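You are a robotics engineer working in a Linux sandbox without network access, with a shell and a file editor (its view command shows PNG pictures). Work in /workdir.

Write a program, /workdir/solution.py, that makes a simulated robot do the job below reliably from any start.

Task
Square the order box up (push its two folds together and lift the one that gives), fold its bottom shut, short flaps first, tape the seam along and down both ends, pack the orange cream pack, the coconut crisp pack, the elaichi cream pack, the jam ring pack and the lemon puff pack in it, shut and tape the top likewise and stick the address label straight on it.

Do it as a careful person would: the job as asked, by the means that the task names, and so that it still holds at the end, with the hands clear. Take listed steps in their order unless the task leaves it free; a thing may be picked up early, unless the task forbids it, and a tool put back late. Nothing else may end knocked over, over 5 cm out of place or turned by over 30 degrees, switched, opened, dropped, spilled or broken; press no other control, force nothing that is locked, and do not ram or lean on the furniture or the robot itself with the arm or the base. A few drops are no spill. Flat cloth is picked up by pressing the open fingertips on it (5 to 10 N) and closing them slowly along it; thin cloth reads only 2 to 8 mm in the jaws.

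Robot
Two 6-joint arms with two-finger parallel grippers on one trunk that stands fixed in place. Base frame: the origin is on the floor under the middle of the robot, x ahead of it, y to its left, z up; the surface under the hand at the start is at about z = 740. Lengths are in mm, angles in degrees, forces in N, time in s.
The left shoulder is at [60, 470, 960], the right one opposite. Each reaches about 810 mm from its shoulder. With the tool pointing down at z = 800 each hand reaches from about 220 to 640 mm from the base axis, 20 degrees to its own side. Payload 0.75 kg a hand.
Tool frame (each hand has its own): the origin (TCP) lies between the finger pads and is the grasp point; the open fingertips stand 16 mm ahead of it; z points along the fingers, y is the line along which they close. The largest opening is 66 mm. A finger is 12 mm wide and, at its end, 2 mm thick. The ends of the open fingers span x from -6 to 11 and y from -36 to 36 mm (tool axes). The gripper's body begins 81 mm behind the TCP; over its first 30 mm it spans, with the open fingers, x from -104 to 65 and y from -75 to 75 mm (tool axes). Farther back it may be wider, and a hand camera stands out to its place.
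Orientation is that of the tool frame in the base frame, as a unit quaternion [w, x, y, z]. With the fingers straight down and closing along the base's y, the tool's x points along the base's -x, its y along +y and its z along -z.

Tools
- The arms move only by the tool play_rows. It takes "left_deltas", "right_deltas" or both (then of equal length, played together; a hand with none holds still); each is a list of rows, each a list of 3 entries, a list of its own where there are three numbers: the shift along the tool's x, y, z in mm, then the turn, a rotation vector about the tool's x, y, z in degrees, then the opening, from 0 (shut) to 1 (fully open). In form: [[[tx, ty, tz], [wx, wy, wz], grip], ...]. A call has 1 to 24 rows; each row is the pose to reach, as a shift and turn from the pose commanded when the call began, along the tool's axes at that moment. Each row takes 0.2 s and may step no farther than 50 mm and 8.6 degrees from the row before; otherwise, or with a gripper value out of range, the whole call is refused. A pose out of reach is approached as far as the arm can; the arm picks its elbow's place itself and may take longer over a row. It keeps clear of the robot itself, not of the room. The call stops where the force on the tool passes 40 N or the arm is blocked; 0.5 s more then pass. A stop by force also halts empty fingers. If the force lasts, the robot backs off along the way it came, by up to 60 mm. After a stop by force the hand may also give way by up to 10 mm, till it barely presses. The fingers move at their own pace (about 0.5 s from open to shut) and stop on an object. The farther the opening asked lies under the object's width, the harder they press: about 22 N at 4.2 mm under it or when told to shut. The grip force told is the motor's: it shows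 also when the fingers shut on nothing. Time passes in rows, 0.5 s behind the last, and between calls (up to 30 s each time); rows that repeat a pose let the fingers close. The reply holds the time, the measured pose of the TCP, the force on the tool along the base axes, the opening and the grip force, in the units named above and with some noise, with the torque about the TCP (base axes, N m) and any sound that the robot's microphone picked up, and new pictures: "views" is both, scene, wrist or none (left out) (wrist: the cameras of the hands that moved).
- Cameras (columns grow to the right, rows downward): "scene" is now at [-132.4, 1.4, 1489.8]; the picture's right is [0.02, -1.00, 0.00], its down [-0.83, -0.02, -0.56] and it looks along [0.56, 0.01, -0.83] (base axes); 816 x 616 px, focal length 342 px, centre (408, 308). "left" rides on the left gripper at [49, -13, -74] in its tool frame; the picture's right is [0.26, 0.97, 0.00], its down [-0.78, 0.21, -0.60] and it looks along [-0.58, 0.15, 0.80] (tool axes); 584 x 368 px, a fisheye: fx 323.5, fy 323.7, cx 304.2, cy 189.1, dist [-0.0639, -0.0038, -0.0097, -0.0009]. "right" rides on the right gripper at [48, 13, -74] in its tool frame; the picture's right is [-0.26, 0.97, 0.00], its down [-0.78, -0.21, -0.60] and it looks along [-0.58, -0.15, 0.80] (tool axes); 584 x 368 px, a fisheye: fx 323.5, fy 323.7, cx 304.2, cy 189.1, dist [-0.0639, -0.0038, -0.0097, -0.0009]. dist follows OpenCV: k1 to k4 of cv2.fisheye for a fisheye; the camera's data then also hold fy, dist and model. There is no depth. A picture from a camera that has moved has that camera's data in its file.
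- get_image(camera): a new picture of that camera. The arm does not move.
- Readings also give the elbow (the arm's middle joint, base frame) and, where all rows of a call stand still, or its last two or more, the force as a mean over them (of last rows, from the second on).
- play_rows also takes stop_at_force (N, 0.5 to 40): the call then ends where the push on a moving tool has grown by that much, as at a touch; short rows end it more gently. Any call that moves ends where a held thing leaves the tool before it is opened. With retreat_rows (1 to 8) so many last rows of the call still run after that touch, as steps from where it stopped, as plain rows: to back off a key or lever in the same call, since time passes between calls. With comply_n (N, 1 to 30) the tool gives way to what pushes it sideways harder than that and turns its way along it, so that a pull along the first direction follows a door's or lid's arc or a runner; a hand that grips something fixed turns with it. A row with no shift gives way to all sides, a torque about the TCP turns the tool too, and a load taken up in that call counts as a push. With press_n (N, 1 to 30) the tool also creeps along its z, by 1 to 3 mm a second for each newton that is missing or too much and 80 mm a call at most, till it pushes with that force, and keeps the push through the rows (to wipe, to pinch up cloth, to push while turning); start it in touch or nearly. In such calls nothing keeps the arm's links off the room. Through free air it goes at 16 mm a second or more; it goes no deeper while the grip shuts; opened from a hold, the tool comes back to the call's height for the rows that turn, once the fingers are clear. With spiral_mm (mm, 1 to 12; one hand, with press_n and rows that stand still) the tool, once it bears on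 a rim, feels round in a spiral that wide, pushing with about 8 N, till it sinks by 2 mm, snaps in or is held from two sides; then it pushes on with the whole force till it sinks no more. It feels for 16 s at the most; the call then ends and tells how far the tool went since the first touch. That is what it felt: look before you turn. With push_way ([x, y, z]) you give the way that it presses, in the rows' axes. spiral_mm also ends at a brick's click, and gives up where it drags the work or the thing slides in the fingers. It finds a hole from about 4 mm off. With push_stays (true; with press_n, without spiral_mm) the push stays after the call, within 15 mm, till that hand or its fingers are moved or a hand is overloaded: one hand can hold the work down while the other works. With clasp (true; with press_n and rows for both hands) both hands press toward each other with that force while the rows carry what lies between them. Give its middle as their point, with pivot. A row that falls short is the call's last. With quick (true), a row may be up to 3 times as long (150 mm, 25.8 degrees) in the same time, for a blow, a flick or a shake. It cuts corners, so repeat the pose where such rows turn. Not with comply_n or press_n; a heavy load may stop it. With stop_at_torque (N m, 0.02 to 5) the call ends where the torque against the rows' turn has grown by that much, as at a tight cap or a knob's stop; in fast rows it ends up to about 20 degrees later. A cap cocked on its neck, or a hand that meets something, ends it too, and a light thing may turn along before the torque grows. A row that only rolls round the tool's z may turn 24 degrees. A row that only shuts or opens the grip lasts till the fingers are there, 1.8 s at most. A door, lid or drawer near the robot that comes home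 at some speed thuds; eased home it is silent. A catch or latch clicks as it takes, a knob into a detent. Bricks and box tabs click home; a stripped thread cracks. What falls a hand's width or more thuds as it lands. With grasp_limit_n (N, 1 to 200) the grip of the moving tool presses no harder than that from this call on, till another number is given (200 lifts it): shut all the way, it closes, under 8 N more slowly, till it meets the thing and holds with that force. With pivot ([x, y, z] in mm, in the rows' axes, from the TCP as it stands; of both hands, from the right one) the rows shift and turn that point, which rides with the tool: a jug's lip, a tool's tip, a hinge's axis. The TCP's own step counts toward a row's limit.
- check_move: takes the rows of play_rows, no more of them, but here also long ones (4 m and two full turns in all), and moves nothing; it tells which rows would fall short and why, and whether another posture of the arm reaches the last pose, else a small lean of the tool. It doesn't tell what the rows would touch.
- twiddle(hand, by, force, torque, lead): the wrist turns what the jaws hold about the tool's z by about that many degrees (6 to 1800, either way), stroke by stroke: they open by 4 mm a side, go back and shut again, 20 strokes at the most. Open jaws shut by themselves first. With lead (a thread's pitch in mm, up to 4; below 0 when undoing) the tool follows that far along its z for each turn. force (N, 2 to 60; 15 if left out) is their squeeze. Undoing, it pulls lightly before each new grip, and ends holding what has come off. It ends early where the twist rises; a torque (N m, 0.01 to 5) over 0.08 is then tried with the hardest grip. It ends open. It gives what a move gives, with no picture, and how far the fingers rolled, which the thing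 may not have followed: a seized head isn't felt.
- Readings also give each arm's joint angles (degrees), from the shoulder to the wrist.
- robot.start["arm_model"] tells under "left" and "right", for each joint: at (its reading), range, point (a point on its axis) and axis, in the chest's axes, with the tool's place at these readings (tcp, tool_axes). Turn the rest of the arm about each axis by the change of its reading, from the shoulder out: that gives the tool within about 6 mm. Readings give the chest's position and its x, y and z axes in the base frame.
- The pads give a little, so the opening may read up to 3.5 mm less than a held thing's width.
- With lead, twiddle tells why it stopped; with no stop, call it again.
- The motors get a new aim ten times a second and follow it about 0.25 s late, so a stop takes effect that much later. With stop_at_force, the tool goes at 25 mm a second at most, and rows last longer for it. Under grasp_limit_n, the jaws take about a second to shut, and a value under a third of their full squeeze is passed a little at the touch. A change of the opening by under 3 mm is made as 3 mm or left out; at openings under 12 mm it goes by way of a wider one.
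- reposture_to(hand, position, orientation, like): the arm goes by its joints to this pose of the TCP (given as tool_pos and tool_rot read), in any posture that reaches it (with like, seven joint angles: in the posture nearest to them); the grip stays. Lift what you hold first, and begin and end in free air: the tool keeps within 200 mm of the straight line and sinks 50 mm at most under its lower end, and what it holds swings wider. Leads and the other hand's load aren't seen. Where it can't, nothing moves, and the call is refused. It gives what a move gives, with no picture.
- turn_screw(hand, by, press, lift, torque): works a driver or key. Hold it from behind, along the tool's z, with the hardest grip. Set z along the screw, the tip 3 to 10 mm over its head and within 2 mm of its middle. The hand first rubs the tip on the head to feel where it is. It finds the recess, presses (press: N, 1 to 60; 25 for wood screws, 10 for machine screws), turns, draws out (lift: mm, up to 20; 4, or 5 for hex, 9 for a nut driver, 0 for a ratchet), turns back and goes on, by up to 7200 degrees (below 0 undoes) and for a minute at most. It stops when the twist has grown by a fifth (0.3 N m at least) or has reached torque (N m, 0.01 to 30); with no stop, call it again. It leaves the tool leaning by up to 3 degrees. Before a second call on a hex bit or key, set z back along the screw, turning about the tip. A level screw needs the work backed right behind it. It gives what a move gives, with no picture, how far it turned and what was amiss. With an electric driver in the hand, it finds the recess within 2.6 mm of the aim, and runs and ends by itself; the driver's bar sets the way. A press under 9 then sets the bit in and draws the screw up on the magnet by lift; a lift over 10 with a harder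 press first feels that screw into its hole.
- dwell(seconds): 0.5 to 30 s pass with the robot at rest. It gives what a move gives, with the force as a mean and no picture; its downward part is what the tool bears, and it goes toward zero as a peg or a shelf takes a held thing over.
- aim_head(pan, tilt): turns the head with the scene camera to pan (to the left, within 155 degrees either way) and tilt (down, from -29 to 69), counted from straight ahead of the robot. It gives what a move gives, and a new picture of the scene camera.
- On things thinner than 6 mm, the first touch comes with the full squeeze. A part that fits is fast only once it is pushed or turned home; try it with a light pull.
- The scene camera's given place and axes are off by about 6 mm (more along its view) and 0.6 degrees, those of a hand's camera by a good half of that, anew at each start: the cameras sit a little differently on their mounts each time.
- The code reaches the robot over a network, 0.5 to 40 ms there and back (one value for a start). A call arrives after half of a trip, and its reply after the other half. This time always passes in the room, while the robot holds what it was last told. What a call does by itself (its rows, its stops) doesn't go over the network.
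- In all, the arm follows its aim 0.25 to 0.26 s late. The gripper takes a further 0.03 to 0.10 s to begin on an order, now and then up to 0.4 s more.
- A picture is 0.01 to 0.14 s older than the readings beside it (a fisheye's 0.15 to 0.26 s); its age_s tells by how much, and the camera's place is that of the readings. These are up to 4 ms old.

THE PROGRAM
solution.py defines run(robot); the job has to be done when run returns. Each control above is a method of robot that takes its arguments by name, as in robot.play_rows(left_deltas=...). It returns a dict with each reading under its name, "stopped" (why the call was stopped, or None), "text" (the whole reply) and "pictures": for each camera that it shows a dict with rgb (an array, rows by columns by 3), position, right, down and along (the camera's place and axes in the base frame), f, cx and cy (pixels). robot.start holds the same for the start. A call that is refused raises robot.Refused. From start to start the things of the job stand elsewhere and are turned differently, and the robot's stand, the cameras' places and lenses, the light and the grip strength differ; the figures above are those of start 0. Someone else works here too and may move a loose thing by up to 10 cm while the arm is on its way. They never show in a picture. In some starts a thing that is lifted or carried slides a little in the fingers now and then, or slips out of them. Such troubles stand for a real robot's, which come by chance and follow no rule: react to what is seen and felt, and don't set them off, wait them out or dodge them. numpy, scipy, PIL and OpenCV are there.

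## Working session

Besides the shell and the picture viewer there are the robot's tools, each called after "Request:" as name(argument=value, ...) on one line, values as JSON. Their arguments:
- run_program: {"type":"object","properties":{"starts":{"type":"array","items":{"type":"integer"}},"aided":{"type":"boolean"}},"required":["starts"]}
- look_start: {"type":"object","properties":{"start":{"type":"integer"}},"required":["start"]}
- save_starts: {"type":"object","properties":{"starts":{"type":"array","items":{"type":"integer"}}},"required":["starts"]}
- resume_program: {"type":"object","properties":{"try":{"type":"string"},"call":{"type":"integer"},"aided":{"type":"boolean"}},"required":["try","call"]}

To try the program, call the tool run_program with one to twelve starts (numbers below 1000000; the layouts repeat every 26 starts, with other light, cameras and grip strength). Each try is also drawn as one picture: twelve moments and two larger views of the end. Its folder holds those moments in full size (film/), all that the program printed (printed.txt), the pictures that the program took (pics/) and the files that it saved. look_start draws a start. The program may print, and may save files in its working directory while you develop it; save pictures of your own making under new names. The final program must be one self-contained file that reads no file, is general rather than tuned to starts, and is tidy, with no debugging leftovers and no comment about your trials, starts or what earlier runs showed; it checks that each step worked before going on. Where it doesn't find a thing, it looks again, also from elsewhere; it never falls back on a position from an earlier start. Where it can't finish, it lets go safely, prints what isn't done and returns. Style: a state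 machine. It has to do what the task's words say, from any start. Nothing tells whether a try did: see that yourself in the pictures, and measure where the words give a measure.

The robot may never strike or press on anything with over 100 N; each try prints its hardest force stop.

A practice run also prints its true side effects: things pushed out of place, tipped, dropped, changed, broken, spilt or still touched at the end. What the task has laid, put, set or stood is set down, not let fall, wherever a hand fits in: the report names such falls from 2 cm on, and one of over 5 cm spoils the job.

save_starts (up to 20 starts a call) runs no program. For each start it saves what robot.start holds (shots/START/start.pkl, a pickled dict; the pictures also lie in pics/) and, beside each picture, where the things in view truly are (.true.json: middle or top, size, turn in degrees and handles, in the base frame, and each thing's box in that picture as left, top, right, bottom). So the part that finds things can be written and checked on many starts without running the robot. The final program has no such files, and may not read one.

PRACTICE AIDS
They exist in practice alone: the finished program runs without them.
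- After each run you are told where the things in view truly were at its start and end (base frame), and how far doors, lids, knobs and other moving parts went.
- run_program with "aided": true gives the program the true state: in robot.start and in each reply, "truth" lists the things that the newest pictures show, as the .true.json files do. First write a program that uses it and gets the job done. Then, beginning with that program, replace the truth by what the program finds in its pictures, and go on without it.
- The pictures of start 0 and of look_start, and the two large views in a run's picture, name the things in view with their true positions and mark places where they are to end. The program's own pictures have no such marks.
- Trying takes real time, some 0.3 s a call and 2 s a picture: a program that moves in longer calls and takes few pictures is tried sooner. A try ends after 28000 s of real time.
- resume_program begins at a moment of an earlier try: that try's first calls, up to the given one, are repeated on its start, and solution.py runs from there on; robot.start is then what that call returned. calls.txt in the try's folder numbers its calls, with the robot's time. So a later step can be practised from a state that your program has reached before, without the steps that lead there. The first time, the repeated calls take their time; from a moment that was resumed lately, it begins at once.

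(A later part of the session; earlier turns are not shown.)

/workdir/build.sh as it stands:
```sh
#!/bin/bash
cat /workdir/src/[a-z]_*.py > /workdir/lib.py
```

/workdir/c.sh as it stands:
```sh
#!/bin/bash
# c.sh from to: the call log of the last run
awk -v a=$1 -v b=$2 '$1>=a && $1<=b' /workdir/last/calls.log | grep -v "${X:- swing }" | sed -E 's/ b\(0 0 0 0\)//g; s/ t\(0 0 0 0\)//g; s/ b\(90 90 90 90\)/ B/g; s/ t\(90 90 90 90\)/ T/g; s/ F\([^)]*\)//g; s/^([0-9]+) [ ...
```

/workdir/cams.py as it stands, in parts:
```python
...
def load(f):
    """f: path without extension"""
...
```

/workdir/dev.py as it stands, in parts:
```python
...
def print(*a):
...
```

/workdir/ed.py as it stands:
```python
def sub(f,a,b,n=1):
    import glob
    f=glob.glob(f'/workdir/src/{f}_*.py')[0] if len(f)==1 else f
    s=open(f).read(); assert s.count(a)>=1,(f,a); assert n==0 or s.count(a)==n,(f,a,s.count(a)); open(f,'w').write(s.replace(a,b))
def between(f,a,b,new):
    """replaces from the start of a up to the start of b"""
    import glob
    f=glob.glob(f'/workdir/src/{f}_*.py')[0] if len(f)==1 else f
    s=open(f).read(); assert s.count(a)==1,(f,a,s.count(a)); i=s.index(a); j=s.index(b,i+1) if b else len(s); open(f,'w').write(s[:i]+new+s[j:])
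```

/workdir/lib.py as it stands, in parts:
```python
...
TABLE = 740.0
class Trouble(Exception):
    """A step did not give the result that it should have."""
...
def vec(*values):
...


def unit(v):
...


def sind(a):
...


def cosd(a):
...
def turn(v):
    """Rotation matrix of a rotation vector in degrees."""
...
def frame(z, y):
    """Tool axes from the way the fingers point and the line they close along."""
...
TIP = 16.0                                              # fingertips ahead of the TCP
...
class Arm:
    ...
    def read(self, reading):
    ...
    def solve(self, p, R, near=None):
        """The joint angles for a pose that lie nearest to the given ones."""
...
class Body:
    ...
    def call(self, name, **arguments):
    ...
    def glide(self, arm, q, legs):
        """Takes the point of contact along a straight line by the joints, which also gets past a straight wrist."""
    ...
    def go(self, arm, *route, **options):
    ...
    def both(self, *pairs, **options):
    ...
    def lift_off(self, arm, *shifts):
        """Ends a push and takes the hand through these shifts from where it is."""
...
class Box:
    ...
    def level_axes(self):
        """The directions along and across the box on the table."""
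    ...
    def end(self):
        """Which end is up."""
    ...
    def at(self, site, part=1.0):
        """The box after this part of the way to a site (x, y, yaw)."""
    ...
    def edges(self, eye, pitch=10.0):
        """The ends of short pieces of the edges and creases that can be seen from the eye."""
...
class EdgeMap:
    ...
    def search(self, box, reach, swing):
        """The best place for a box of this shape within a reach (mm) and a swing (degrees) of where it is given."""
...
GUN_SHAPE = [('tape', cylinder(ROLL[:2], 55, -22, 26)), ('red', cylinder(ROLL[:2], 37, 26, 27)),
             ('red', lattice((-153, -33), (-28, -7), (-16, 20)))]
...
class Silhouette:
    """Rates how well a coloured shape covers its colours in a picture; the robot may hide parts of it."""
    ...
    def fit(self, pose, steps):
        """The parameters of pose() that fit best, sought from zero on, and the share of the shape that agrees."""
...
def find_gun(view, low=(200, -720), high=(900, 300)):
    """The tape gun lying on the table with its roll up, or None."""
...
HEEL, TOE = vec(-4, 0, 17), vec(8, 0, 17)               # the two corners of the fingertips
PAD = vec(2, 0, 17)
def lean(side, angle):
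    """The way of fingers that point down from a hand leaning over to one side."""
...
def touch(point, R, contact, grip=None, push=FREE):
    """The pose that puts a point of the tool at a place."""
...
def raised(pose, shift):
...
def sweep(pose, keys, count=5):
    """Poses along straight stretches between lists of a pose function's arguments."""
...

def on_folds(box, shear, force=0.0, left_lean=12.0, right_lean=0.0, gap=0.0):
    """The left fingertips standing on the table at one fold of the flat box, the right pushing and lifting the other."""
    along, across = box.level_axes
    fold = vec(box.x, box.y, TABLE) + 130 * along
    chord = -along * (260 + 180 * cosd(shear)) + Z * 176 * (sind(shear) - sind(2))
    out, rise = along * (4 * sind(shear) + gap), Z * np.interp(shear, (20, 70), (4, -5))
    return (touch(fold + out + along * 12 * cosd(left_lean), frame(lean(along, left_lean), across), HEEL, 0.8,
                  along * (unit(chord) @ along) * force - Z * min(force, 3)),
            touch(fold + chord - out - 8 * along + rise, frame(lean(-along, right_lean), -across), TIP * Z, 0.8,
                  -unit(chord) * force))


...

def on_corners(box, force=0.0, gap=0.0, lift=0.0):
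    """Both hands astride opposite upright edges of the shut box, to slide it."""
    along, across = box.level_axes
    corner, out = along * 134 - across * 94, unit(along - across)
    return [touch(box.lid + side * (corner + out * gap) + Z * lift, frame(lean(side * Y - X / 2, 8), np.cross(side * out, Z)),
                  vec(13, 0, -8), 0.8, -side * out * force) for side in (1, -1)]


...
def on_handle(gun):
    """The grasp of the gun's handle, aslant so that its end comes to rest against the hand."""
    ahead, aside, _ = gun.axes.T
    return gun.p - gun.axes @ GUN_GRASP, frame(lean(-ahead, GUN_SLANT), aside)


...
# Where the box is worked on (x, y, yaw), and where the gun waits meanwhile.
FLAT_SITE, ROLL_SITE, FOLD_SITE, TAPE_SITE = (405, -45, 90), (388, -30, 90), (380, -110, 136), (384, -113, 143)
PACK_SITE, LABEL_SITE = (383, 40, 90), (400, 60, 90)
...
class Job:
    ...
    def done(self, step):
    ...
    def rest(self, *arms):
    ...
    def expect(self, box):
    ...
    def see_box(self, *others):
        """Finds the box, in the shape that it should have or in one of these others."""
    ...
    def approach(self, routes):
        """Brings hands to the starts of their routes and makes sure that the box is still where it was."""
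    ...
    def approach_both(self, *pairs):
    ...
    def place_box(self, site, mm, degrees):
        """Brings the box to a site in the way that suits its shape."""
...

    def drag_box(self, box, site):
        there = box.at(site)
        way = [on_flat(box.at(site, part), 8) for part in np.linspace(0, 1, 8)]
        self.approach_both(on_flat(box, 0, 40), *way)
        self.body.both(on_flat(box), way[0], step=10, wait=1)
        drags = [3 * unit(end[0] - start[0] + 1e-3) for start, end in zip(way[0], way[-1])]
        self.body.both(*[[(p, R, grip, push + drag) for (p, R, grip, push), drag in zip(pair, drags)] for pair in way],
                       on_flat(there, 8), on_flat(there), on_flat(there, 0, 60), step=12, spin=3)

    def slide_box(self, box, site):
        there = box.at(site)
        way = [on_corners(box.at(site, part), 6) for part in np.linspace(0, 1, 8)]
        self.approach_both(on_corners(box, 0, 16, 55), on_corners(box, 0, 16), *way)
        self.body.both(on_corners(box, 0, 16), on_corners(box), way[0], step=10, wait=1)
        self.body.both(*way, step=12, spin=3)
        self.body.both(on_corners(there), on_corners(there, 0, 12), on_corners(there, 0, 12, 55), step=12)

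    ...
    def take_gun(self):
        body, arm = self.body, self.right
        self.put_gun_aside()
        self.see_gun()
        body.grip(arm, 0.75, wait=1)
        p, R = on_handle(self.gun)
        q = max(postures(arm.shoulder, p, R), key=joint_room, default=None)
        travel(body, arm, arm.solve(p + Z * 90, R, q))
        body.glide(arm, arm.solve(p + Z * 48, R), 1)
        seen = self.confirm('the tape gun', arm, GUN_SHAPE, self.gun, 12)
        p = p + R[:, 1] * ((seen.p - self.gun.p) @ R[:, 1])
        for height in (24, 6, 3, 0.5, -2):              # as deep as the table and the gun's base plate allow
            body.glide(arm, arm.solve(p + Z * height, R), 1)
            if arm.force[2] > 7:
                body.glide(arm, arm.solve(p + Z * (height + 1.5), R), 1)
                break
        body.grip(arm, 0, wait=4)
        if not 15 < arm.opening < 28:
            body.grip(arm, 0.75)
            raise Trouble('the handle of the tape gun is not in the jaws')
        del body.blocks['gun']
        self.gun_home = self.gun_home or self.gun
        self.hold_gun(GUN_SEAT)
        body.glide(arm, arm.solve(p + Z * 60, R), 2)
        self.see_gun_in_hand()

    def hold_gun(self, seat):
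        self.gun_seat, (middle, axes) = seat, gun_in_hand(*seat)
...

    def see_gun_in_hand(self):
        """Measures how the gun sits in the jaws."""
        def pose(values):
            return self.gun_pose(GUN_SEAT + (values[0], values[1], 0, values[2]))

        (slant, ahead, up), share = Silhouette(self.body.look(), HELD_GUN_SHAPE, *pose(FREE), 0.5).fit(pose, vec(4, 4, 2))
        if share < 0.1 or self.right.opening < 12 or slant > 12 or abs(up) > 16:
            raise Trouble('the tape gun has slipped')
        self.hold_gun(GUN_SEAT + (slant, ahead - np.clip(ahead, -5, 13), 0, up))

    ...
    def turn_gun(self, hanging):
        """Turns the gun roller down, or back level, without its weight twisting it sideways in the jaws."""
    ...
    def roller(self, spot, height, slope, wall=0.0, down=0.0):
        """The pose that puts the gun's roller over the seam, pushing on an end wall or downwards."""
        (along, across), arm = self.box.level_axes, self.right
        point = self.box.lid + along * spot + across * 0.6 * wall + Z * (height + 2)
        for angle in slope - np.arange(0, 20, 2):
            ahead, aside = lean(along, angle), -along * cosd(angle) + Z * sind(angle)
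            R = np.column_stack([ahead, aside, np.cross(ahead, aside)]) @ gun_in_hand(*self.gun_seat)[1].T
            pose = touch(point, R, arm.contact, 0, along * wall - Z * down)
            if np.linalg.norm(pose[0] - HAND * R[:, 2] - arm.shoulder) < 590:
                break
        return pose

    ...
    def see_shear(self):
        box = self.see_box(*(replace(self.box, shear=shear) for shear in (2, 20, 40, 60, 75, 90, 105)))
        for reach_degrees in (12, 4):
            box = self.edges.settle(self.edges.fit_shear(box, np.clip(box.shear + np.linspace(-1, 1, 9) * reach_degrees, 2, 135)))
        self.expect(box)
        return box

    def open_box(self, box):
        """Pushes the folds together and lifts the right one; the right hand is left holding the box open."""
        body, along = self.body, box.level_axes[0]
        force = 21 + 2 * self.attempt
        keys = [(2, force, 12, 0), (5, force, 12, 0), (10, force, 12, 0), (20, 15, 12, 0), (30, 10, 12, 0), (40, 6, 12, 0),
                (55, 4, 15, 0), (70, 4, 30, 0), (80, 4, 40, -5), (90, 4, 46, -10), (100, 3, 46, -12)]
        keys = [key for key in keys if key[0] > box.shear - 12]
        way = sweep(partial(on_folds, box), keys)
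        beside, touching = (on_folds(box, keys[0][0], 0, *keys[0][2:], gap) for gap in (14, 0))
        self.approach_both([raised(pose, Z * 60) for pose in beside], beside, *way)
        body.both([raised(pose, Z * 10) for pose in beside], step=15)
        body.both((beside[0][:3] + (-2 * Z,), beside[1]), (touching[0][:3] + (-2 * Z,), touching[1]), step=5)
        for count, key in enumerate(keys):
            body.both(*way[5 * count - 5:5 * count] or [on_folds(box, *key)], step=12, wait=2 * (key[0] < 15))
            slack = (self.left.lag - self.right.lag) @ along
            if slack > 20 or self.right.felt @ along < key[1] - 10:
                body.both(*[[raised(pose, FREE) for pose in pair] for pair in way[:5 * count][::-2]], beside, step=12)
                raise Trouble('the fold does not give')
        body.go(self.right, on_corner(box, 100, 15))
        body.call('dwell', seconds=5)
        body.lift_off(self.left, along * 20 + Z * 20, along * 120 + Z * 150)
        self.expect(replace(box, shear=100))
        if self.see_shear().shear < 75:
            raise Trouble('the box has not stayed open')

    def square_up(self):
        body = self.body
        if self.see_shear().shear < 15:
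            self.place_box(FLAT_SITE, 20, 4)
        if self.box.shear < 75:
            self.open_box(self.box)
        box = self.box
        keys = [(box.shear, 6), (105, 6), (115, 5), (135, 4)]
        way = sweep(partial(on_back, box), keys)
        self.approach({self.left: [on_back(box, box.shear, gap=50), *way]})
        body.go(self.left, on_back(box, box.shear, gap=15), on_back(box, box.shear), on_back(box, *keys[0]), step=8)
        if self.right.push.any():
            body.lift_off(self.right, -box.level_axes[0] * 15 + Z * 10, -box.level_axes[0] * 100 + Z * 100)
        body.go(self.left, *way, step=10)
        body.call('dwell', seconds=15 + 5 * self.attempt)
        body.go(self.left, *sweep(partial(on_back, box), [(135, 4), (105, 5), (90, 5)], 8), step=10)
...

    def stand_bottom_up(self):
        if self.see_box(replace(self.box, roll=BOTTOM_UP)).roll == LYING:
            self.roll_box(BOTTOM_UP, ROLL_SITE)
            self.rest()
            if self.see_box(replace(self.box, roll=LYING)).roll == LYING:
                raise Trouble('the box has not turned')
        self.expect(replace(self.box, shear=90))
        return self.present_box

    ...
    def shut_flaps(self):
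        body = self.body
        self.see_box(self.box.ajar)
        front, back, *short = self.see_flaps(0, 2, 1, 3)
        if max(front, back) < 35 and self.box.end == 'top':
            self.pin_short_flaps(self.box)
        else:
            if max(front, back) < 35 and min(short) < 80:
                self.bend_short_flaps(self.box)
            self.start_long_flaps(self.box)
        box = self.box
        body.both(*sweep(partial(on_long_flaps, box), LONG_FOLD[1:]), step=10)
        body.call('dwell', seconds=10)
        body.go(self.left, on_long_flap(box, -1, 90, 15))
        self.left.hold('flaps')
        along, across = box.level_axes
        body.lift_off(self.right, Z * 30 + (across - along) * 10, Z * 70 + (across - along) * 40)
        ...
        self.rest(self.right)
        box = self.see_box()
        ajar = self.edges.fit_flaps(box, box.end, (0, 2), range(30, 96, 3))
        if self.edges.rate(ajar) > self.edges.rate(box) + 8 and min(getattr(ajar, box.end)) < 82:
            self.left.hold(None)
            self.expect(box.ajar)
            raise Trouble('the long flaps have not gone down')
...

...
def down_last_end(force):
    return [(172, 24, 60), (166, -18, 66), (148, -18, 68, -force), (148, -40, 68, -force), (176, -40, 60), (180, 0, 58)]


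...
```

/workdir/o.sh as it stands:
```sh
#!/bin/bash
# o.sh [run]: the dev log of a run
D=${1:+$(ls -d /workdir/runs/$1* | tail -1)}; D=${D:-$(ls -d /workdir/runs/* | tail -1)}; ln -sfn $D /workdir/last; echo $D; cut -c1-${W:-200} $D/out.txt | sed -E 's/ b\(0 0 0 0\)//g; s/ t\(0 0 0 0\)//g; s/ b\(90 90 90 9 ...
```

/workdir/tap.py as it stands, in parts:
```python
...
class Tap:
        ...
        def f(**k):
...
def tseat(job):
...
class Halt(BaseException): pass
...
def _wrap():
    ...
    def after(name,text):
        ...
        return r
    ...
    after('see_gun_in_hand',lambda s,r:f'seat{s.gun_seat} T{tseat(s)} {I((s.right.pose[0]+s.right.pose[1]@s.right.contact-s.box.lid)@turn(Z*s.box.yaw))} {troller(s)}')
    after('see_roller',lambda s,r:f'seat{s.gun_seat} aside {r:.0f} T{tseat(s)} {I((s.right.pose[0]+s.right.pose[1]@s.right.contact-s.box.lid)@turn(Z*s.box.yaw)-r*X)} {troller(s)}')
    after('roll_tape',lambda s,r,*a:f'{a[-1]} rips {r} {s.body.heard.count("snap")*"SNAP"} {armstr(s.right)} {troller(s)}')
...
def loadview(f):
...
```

View /workdir/tmp/m.png

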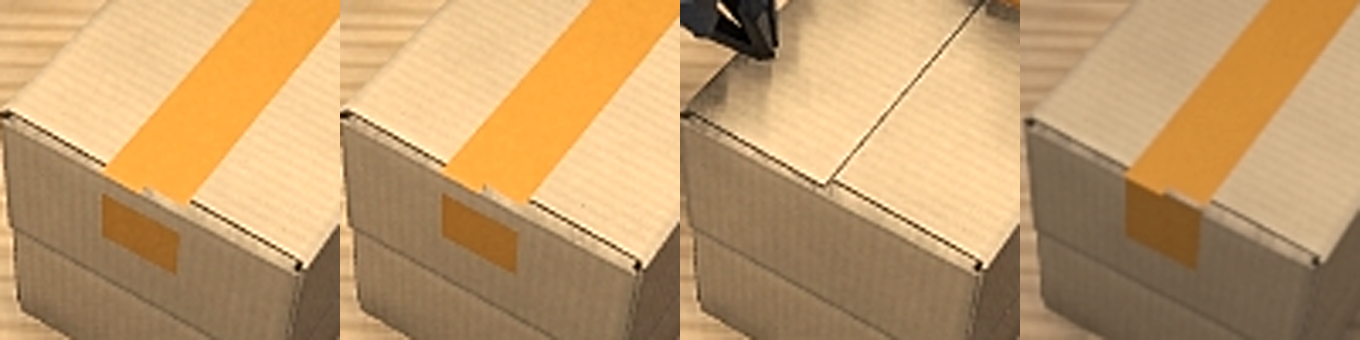

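```bash
cd /workdir && python - <<'E'
import re,glob
for run in ['081_start2','082_start3','082_start7','082_start19','085_start1','085_start2']:
    L=[l for l in open(f'runs/{run}/calls.log') if 'roll_tape' in l and 'TR(' in l]
    rows=[(int(l.split()[0]),[int(x) for x in re.search(r'TR\(([^)]*)\)',l).group(1).split()],[int(x) for x in re.search(r'lag\(([^)]*)\)',l).group(1).split()],[int(x) for x in re.search(r'push\(([^)]*)\)',l).group(1).split()],(re.search(r"heard': '([^']*)",l) or [0,''])[1]) for l in L]
    for i,(n,tr,lag,push,h) in enumerate(rows):
        if 140<tr[0]<160 and rows[i-1][1][0]>160 and tr[2]<10:
            print(run,n,'hover z',rows[i-2][1][2],'lag',rows[i-2][2][2],'| before',rows[i-1][1],'lag',rows[i-1][2][2],'| press',tr,'lag',lag[2],h,'| end',rows[i+1][1],rows[i+1][4])
E
```

```text
081_start2 322 hover z 28 lag -3 | before [171, 8, -15] lag -4 | press [151, 9, -17] lag -1 rip | end [151, 8, -35] rip
081_start2 777 hover z 33 lag -4 | before [172, 0, -8] lag -3 | press [151, 6, -16] lag -2 rip | end [150, 7, -27] rip
082_start3 324 hover z 25 lag -2 | before [171, -3, -20] lag -4 | press [151, -7, -22] lag 1 rip | end [151, -7, -42] 
082_start3 813 hover z 28 lag -4 | before [170, 3, -13] lag -4 | press [148, 4, -18] lag -5 rip | end [149, 1, -38] rip
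082_start7 341 hover z 23 lag -5 | before [164, -17, -21] lag -8 | press [150, -18, -26] lag 1  | end [150, -20, -54] 
082_start7 348 hover z 2 lag -9 | before [178, -13, -37] lag -5 | press [150, -17, -36] lag 0 rip | end [151, -15, -56] rip
082_start7 460 hover z 25 lag -3 | before [171, 0, -19] lag -5 | press [151, -3, -21] lag 3 rip | end [150, -1, -42] rip
082_start7 855 hover z 26 lag -3 | before [169, -2, -17] lag -4 | press [147, -2, -25] lag -1 rip | end [148, -2, -49] rip
085_start1 342 hover z 31 lag -3 | before [167, -2, -13] lag -5 | press [150, -8, -31] lag 0 rip | end [152, -7, -52] rip
085_start1 872 hover z 23 lag -10 | before [169, -1, -16] lag -5 | press [149, -4, -27] lag -3 rip | end [148, -1, -45] rip
085_start2 341 hover z 14 lag -2 | before [177, 1, -34] lag -6 | press [152, -2, -39] lag 1 snap, rip | end [151, -4, -58] rip
085_start2 446 hover z 16 lag -3 | before [173, 1, -30] lag -7 | press [150, -3, -36] lag 1 rip | end [151, -2, -60] rip
085_start2 546 hover z 15 lag -3 | before [166, 0, -27] lag -4 | press [152, -2, -50] lag 0 rip | end [152, 0, -70] 
085_start2 652 hover z 17 lag -4 | before [174, 1, -28] lag -5 | press [151, -4, -37] lag 1  | end [150, -4, -58] rip
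085_start2 758 hover z 9 lag -3 | before [178, 8, -36] lag -4 | press [152, 1, -40] lag 1 rip | end [153, 4, -62] 
085_start2 864 hover z 20 lag -3 | before [176, 6, -26] lag -5 | press [152, 2, -36] lag 2 rip | end [151, 4, -58] 
```

```bash
cd /workdir && python - <<'E'
from ed import *
sub('h','''    return [(172, 24, 60), (166, -18, 66), (148, -18, 68, -force), (148, -40, 68, -force), (176, -40, 60), (180, 0, 58)]''',
'''    return [(172, 24, 60), (166, -14, 66), *[(148, height, 68, -force) for height in (-14, -40, -2)], (176, -2, 60), (180, 10, 58)]''')
sub('h','for angle in slope - np.arange(0, 20, 2):','for angle in slope + np.sign(20 - slope) * np.arange(0, 20, 2):')
sub('h','''                body.glide(arm, arm.solve(p + Z * (height + 1.5), R), 1)
''','''                for back in (10, 4):
                    body.glide(arm, arm.solve(p + Z * (height + back), R), 1)
''')
sub('g','return gun.p - gun.axes @ GUN_GRASP, frame','return gun.p - gun.axes @ GUN_GRASP - 3 * ahead, frame')
sub('h','(380, -110, 136), (384','(376, -111, 136), (382')
E
for s in 5 19; do ./o.sh 085_start$s | grep -A9 "square_up try0" | cut -c1-170; ./c.sh $((s==5?146:148)) $((s==5?172:174)) | sed -E 's/^([0-9]+) [^ ]* /\1 /; s/ o[0-9]+//g; s/\[[^]]*r90 (s[0-9]+)[^]]*\]/\1/' | cut -c1-170 | tail -16; done
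```

```text
== 111 square_up try0 t=113 real=92 
    113 see_box [422.9 104.6 yaw90.6 r90 s2] c0.21 T
    113 see_shear [422.9 104.6 yaw90.6 r90 s2]
    127 see_box [414.5 -32.8 yaw88.6 r90 s2] c0.17 T[411.7 -35.1 yaw88.2 r90 s2] tilt0
    150 see_box [412.9 81.8 yaw88.3 r90 s60] c0.14 T[414.6 83.0 yaw88.2 r90 s57] tilt0
    150 see_shear [415.9 80.9 yaw87.8 r90 s59]
  !! at square_up:1626/open_box:1619
  !! 150 square_up: the box has not stayed open
== 159 square_up try1 t=212 real=190 
    161 see_box [412.5 83.5 yaw87.9 r90 s40] c0.18 T
146 R(409 -149 914) lag(-3 -5 -16) push(0 0 -1)   s101 e8 tilt2
148 L(420 238 904) lag(-1 0 -1) push(-1 1 1)  {'heard': 'thud'} s57 tilt0
150 look scene
151 L(419 239 905) lag(-2 0 1) push(3 -2 -2)   s57 tilt0
152 L(420 256 1006) lag(-2 -1 -1) push(0 0 1)   s57 tilt0
155 R(409 -149 917) lag(-3 -5 -14) push(1 1 -3)   s37 tilt0
156 R(412 -139 1016) lag(0 0 1) push(0 0 -1)   s37 tilt0
161 look scene
162 L(254 519 1098) lag(-3 0 -1) push(4 1 0)   
165 R(257 -519 1097) lag(0 1 -1) push(0 0 2)   s37 tilt0
166 L(419 240 818) lag(1 -1 0) push(-1 1 1)   s37 tilt0
167 L(420 247 1014) lag(1 1 0) push(-1 1 1)   s37 tilt0
170 R(257 -519 1097) lag(0 1 -2) push(0 0 2)   
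== 111 square_up try0 t=116 real=87 
    113 see_box [415.7 166.5 yaw82.7 r90 s2] c0.20 T
    113 see_shear [415.7 166.5 yaw82.7 r90 s2]
    127 see_box [408.6 -41.7 yaw88.9 r90 s2] c0.15 T[403.6 -40.9 yaw89.2 r90 s2] tilt0
  !! at square_up:1626/open_box:1618/see_shear:1590/see_box:1323/seek:1310
  !! 176 square_up: the box is not to be seen
== 183 square_up try1 t=273 real=241 
    185 see_box [422.1 93.6 yaw91.7 r90 s20] c0.12 T
    185 see_shear [421.5 92.7 yaw91.5 r90 s21]
  !! at square_up:1626/open_box:1605/approach_both:1360/approach:1352/reach:664/posture_for:658
148 L(412 230 904) lag(-2 0 -1) push(1 0 0)   s29 tilt0
150 look scene
154 look scene
158 look left
165 look left
173 look left
```

```bash
cd /workdir && for a in "085_start5 132 148" "085_start19 142 148" "085_start0 161 168"; do set -- $a; ./o.sh $1 >/dev/null; echo $1; ./c.sh $2 $3 | sed -E 's/^([0-9]+) [^ ]* /\1 /; s/ o[0-9]+//g; s/ yaw([0-9.]+) r90 (s[0-9]+)[^]]*\]/ \2]/' | cut -c1-170 | tail -12; done; grep -c . runs/085_start5/calls.log
```

```text
085_start5
136 L(421 112 757) lag(3 4 -1) push(-2 -21 -2) | R(409 -350 770) lag(3 0 1) push(-3 20 2)   [412.3 -31.4 s5] tilt0
137 L(421 112 757) lag(3 3 -1) push(-2 -20 -1) | R(409 -349 785) lag(3 0 1) push(-2 20 0)   [412.3 -31.9 s10] tilt0
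138 L(421 111 757) lag(3 1 -1) push(-3 -13 0) | R(408 -341 815) lag(1 0 1) push(0 15 -4)   [411.9 -32.9 s20] tilt0
139 L(420 111 757) lag(2 1 0) push(-3 -8 0) | R(408 -330 840) lag(1 -1 0) push(-1 10 -1)   [411.1 -33.0 s29] tilt0
140 L(420 112 757) lag(2 1 -1) push(-2 -4 0) | R(409 -315 864) lag(1 -4 1) push(1 7 -3)   [411.1 -32.9 s38] tilt0
141 L(419 114 757) lag(1 1 -1) push(-1 -3 -1) | R(411 -286 894) lag(3 -9 2) push(3 9 -7)   [411.2 -32.4 s51] tilt0
142 L(420 117 756) lag(1 1 0) push(-1 -3 -1) | R(412 -239 913) lag(2 -3 3) push(1 5 -6)   [410.9 -33.0 s70] tilt1
143 L(418 119 755) lag(0 1 -1) push(-1 -3 -1) | R(409 -201 919) lag(-1 4 1) push(-1 1 -1)   [409.0 -32.7 s83] e6 tilt1
144 L(418 120 754) lag(-1 1 -1) push(-1 -2 -1) | R(408 -167 920) lag(-3 5 -1) push(-1 0 -1)   [408.2 -32.7 s94] e8 tilt2
145 L(418 120 753) lag(-1 1 -1) push(0 -2 -2) | R(409 -139 919) lag(-3 2 1) push(1 2 -2)   [408.3 -32.7 s103] e9 tilt1
146 R(409 -149 914) lag(-3 -5 -16) push(0 0 -1)   [408.9 -33.0 s101] e8 tilt2
148 L(420 238 904) lag(-1 0 -1) push(-1 1 1)  {'heard': 'thud'} [414.6 83.0 s57] tilt0
085_start19
142 L(414 110 757) lag(2 3 0) push(-1 -4 -3) | R(409 -252 915) lag(5 -7 5) push(2 8 -8)   [404.7 -39.4 s68] tilt1
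143 L(413 112 755) lag(1 2 0) push(0 -5 -3) | R(404 -210 920) lag(-1 3 2) push(0 2 -3)   [401.8 -40.0 s82] e7 tilt1
144 L(413 113 754) lag(1 2 0) push(0 -5 -4) | R(403 -177 921) lag(-3 4 0) push(1 2 -3)   [401.4 -39.2 s93] e8 tilt2
145 L(413 113 754) lag(1 2 0) push(0 -4 -4) | R(404 -147 918) lag(-2 2 0) push(0 1 0)   [402.1 -39.7 s103] e9 tilt2
146 R(405 -159 914) lag(-2 -7 -17) push(-1 0 1)   [402.3 -39.8 s100] e9 tilt2
148 L(412 230 904) lag(-2 0 -1) push(1 0 0)   [403.4 86.7 s29] tilt0
085_start0
161 L(422 115 758) lag(2 1 0) push(-2 -3 -2) | R(412 -282 893) lag(2 -7 1) push(3 8 -5)   [411.2 -28.5 s50] tilt0
162 L(423 120 757) lag(2 2 0) push(0 -4 -3) | R(415 -240 915) lag(4 -6 5) push(1 7 -7)   [412.4 -27.6 s67] tilt1
163 L(422 122 756) lag(2 1 0) push(-1 -3 -2) | R(415 -203 928) lag(4 0 9) push(1 5 -11)   [412.3 -28.1 s80] e5 tilt1
164 L(422 122 755) lag(1 1 0) push(-2 -2 -1) | R(415 -166 932) lag(2 4 12) push(0 3 -12)   [412.2 -28.1 s92] e7 tilt2
165 L(421 123 755) lag(0 2 0) push(0 -3 -3) | R(415 -132 930) lag(1 6 12) push(-1 0 -10)   [411.7 -28.6 s102] e9 tilt2
166 R(415 -144 931) lag(1 -2 0) push(0 0 -15)   [411.7 -28.7 s99] e7 tilt2
168 L(422 242 903) lag(-2 1 -2) push(2 -1 0)   [411.1 -26.5 s97] tilt0
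184
```

```bash
cd /workdir && cp -r src tmp/src_085 && python - <<'E'
from ed import *
between('g','def on_folds(box','def on_corners(box','''def on_folds(box, shear, force=0.0, gap=0.0):
    """The left fingertips standing on the table at one fold of the flat box, the right pushing and lifting the other."""
    along, across = box.level_axes
    fold, tilt = vec(box.x, box.y, TABLE) + 130 * along, np.interp(shear, (50, 90), (12, 46))
    chord = -along * (260 + 180 * cosd(shear)) + Z * 176 * (sind(shear) - sind(2))
    out, rise = along * (4 * sind(shear) + gap), Z * np.interp(shear, (20, 70), (4, -5))
    return (touch(fold + out + along * 12 * cosd(tilt), frame(lean(along, tilt), across), HEEL, 0.8,
                  along * (unit(chord) @ along) * force - Z * min(force, 3)),
            touch(fold + chord - out - 8 * along + rise, frame(-Z, -across), TIP * Z, 0.8, -unit(chord) * force))


def on_ridge(box, shear, force=0.0, gap=0.0):
    """The right hand astride the upper right edge of the lying box: one fingertip on top, the other against the wall."""
    along = box.level_axes[0]
    ridge = vec(box.x, box.y, TABLE + 8) - along * (134 + 180 * cosd(shear)) + Z * 180 * sind(shear)
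    inset = 48 - 22 * np.tan(np.radians(max(shear, 58) - 90))
    return touch(ridge + along * (inset - gap / 2) + Z * gap, frame(lean(-along, 25), along), PAD + 26.5 * Y, 0.8,
                 along * min(force, 2.5) * (shear < 105) - Z * force)


def on_flat(box, shear, force=0.0, lift=0.0):
    """Both hands pressing the lying box flat, to slide it."""
    along, top = box.level_axes[0], vec(box.x, box.y, TABLE + 7 + 180 * sind(shear) + lift)
    return [touch(top + along * spot, turn(Z * (box.yaw + twist)) @ frame(lean(X, 10), Y), HEEL, 0.8, -Z * force)
            for twist, spot in ((-45, 70), (180, -50 - 180 * cosd(shear)))]


''')
between('h','    def drag_box(self, box, site):','    def slide_box(self','''    def drag_box(self, box, site):
        there, shears = box.at(site), np.linspace(box.shear, 2, int(box.shear / 10) + 1)
        way = [on_flat(box.at(site, part), 2, 8) for part in np.linspace(0, 1, 8)]
        down, up = [on_flat(box, shear) for shear in shears], [on_flat(there, shear) for shear in shears[::-1]]
        self.approach_both(on_flat(box, box.shear, 0, 40), *down, *way, *up)
        self.body.both(*down, way[0], step=10, wait=1)
        drags = [3 * unit(end[0] - start[0] + 1e-3) for start, end in zip(way[0], way[-1])]
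        self.body.both(*[[(p, R, grip, push + drag) for (p, R, grip, push), drag in zip(pair, drags)] for pair in way],
                       way[-1], *up, on_flat(there, box.shear, 0, 60), step=12, spin=3)

''')
between('h','    def open_box(self, box):','    def stand_bottom_up(self):','''    def open_box(self, box):
        """Pushes the folds together, lifts the right one till the walls stand upright, and lets the box sink half way back."""
        body, along = self.body, box.level_axes[0]
        force = 21 + min(2 * self.attempt, 6)
        keys = [(2, force), (5, force), (10, force), (20, 15), (30, 10), (40, 6), (55, 4), (70, 4), (85, 4), (100, 3)]
        keys = [key for key in keys if key[0] > box.shear - 12]
        beside, touching = (on_folds(box, keys[0][0], 0, gap) for gap in (14, 0))
        self.approach_both([raised(pose, Z * 60) for pose in beside], beside, *sweep(partial(on_folds, box), keys))
        body.both([raised(pose, Z * 10) for pose in beside], step=15)
        body.both(*[(left[:3] + (-2 * Z,), right) for left, right in (beside, touching)], step=5)
        for before, (shear, force) in zip(keys[:1] + keys, keys):
            body.both(*sweep(partial(on_folds, box), [before, (shear, force)]), step=12, wait=2 * (shear < 15))
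            if (self.left.lag - self.right.lag) @ along > 20 or self.right.felt @ along < force - 10:
                break
        body.call('dwell', seconds=8)
        back = sweep(partial(on_folds, box), [(shear, 0, 0), (min(shear, 35), 0, 10)], 12)
        body.both(*back, [raised(pose, Z * 90 + side * along * 20) for pose, side in zip(back[-1], (1, -1))], step=12)
        self.expect(replace(box, shear=45))
        self.rest()
        if self.see_shear().shear < 22:
            raise Trouble('the fold does not give')

    def set_creases(self, box):
        """Bends the half open box well past square, so that it springs back to square."""
        body, along = self.body, box.level_axes[0]

        def hands(shear, force, gap=0.0):
            return on_folds(box, shear, min(force, 3), gap / 2)[0], on_ridge(box, shear, force, gap)

        start, beside = box.shear, hands(box.shear, 0, 28)
        raising = sweep(hands, [(start, 2), ((start + 95) / 2, 3), (95, 6)], 6)
        bending = sweep(partial(on_ridge, box), [(95, 10), (105, 7), (115, 5), (135, 4)])
        self.approach({self.left: [raised(beside[0], Z * 60), beside[0], *(pair[0] for pair in raising)],
                       self.right: [raised(beside[1], Z * 30), *(pair[1] for pair in raising), *bending]})
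        body.both(beside, step=15)
        body.both(hands(start, 0), *raising, hands(95, 10), step=10)
        body.lift_off(self.left, along * 20 + Z * 20, along * 170 + Z * 150)
        body.go(self.right, *bending, step=10)
        body.call('dwell', seconds=min(15 + 5 * self.attempt, 30))
        body.go(self.right, *sweep(partial(on_ridge, box), [(135, 4), (105, 5), (90, 5)], 8), step=10)
        body.go(self.right, on_ridge(box, 90), on_ridge(box, 90, gap=20), step=5)
        body.go(self.right, on_ridge(box, 90, gap=80))
        self.expect(replace(box, shear=90))
        self.rest()

    def square_up(self):
        if self.see_shear().shear < 60:
            self.place_box(FLAT_SITE, 20, 4)
        if self.box.shear < 22:
            self.open_box(self.box)
        if self.box.shear < 82:
            self.set_creases(self.box)
        if self.see_shear().shear < 82:
            raise Trouble(f'the box has sprung back to {self.box.shear:.0f} degrees')
        self.done('square the box up')
        return self.stand_bottom_up

''')
sub('h','for shear in (2, 20, 40, 60, 75, 90, 105)))','for shear in (2, 15, 27, 39, 51, 63, 76, 90)))')
# the gun is checked after the lift only where it is about to be turned
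sub('h','''        body.glide(arm, arm.solve(p + Z * 60, R), 2)
        self.see_gun_in_hand()
''','''        body.glide(arm, arm.solve(p + Z * 60, R), 2)
        if arm.opening < 12:
            raise Trouble('the tape gun has slipped out')
''')
sub('h','''        box = self.see_box()
        self.turn_gun(hanging=True)
''','''        box = self.see_box()
        if self.gun_sag(self.edges.view) > 16:
            raise Trouble('the tape gun has slid down in the jaws')
        self.turn_gun(hanging=True)
''')
sub('h','''    def see_gun_in_hand(self):''','''    def gun_sag(self, view):
        """How far the roll of the gun, just lifted, has stayed behind the hand."""
        def pose(values):
            return self.gun.p + Z * (56 - values[0]), self.gun.axes

        return Silhouette(view, GUN_SHAPE, *pose([10]), 0.5).fit(pose, vec(12))[0][0]

    def see_gun_in_hand(self):''')
s=open('/workdir/tap.py').read()
s=s.replace("    after('see_roller'","    after('gun_sag',lambda s,r,*a:f'{r:.0f} T{tseat(s)}')\n    after('see_roller'"); open('/workdir/tap.py','w').write(s)
E
./build.sh; python - <<'E'
import sys; sys.path.insert(0,'/workdir')
from tap import *
import glob,re
for run in ('085_start0','085_start1','085_start2'):
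    job=pickle.load(open(sorted(glob.glob(f'runs/{run}/snap/*.pkl'),key=lambda f:int(f.split('/')[-1][:-4]))[1],'rb'))[0]; out=[]
    L=open(f'runs/{run}/out.txt').read().splitlines(); g=None
    for l in L:
        w=l.split()
        if len(w)>1 and w[1]=='see_gun': g=w[0]
        if len(w)>1 and w[1]=='see_gun_in_hand' and float(re.search(r'seat\[ *([0-9.]+)',l).group(1))>36.5:
            job.gun=find_gun(loadview(f'runs/{run}/p/{int(g):03d}_scene.pkl')); v=loadview(f'runs/{run}/p/{int(w[0]):03d}_scene.pkl')
            def pose(values): return job.gun.p+Z*(56-values[0]),job.gun.axes
            a=Silhouette(v,GUN_SHAPE,*pose([10]),0.5).fit(pose,vec(12))
            def pose(values): return job.gun.p+Z*(86-values[0]),job.gun.axes
            b=Silhouette(v,GUN_SHAPE,*pose([10]),0.5).fit(pose,vec(12))
            out.append(f'{a[0][0]:.0f}/{a[1]:.2f}/{b[0][0]:.0f}')
    print(run,*out)
E
cat drystub.py
```

```text
085_start0 12/0.55/42
085_start1 10/0.58/40 5/0.58/34 8/0.55/38 2/0.58/33 10/0.57/41
085_start2 8/0.59/37 0/0.55/30 2/0.58/32 6/0.59/36 -1/0.58/29 0/0.58/30
Arm.felt=property(lambda s:s.push); Arm.lag=property(lambda s:np.zeros(3))
```

```bash
cd /workdir && ls && wc -l src/*.py
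```

```text
__pycache__
build.sh
c.sh
cams.py
dev.py
dry.py
dry2.py
drystub.py
ed.py
gunfit.py
gunlog.py
inhand.py
last
last.sh
lib.py
mk.sh
o.sh
pics
recal.py
runs
sfm.py
shots
show.sh
solution.py
src
start0
steps.py
tap.py
tap_old.py
tmp
tools_m.py
  162 src/a_geom.py
  233 src/b_arms.py
  138 src/c_calib.py
  146 src/d_paths.py
  190 src/e_box.py
  192 src/f_things.py
  151 src/g_poses.py
  775 src/h_job.py
 1987 total
```

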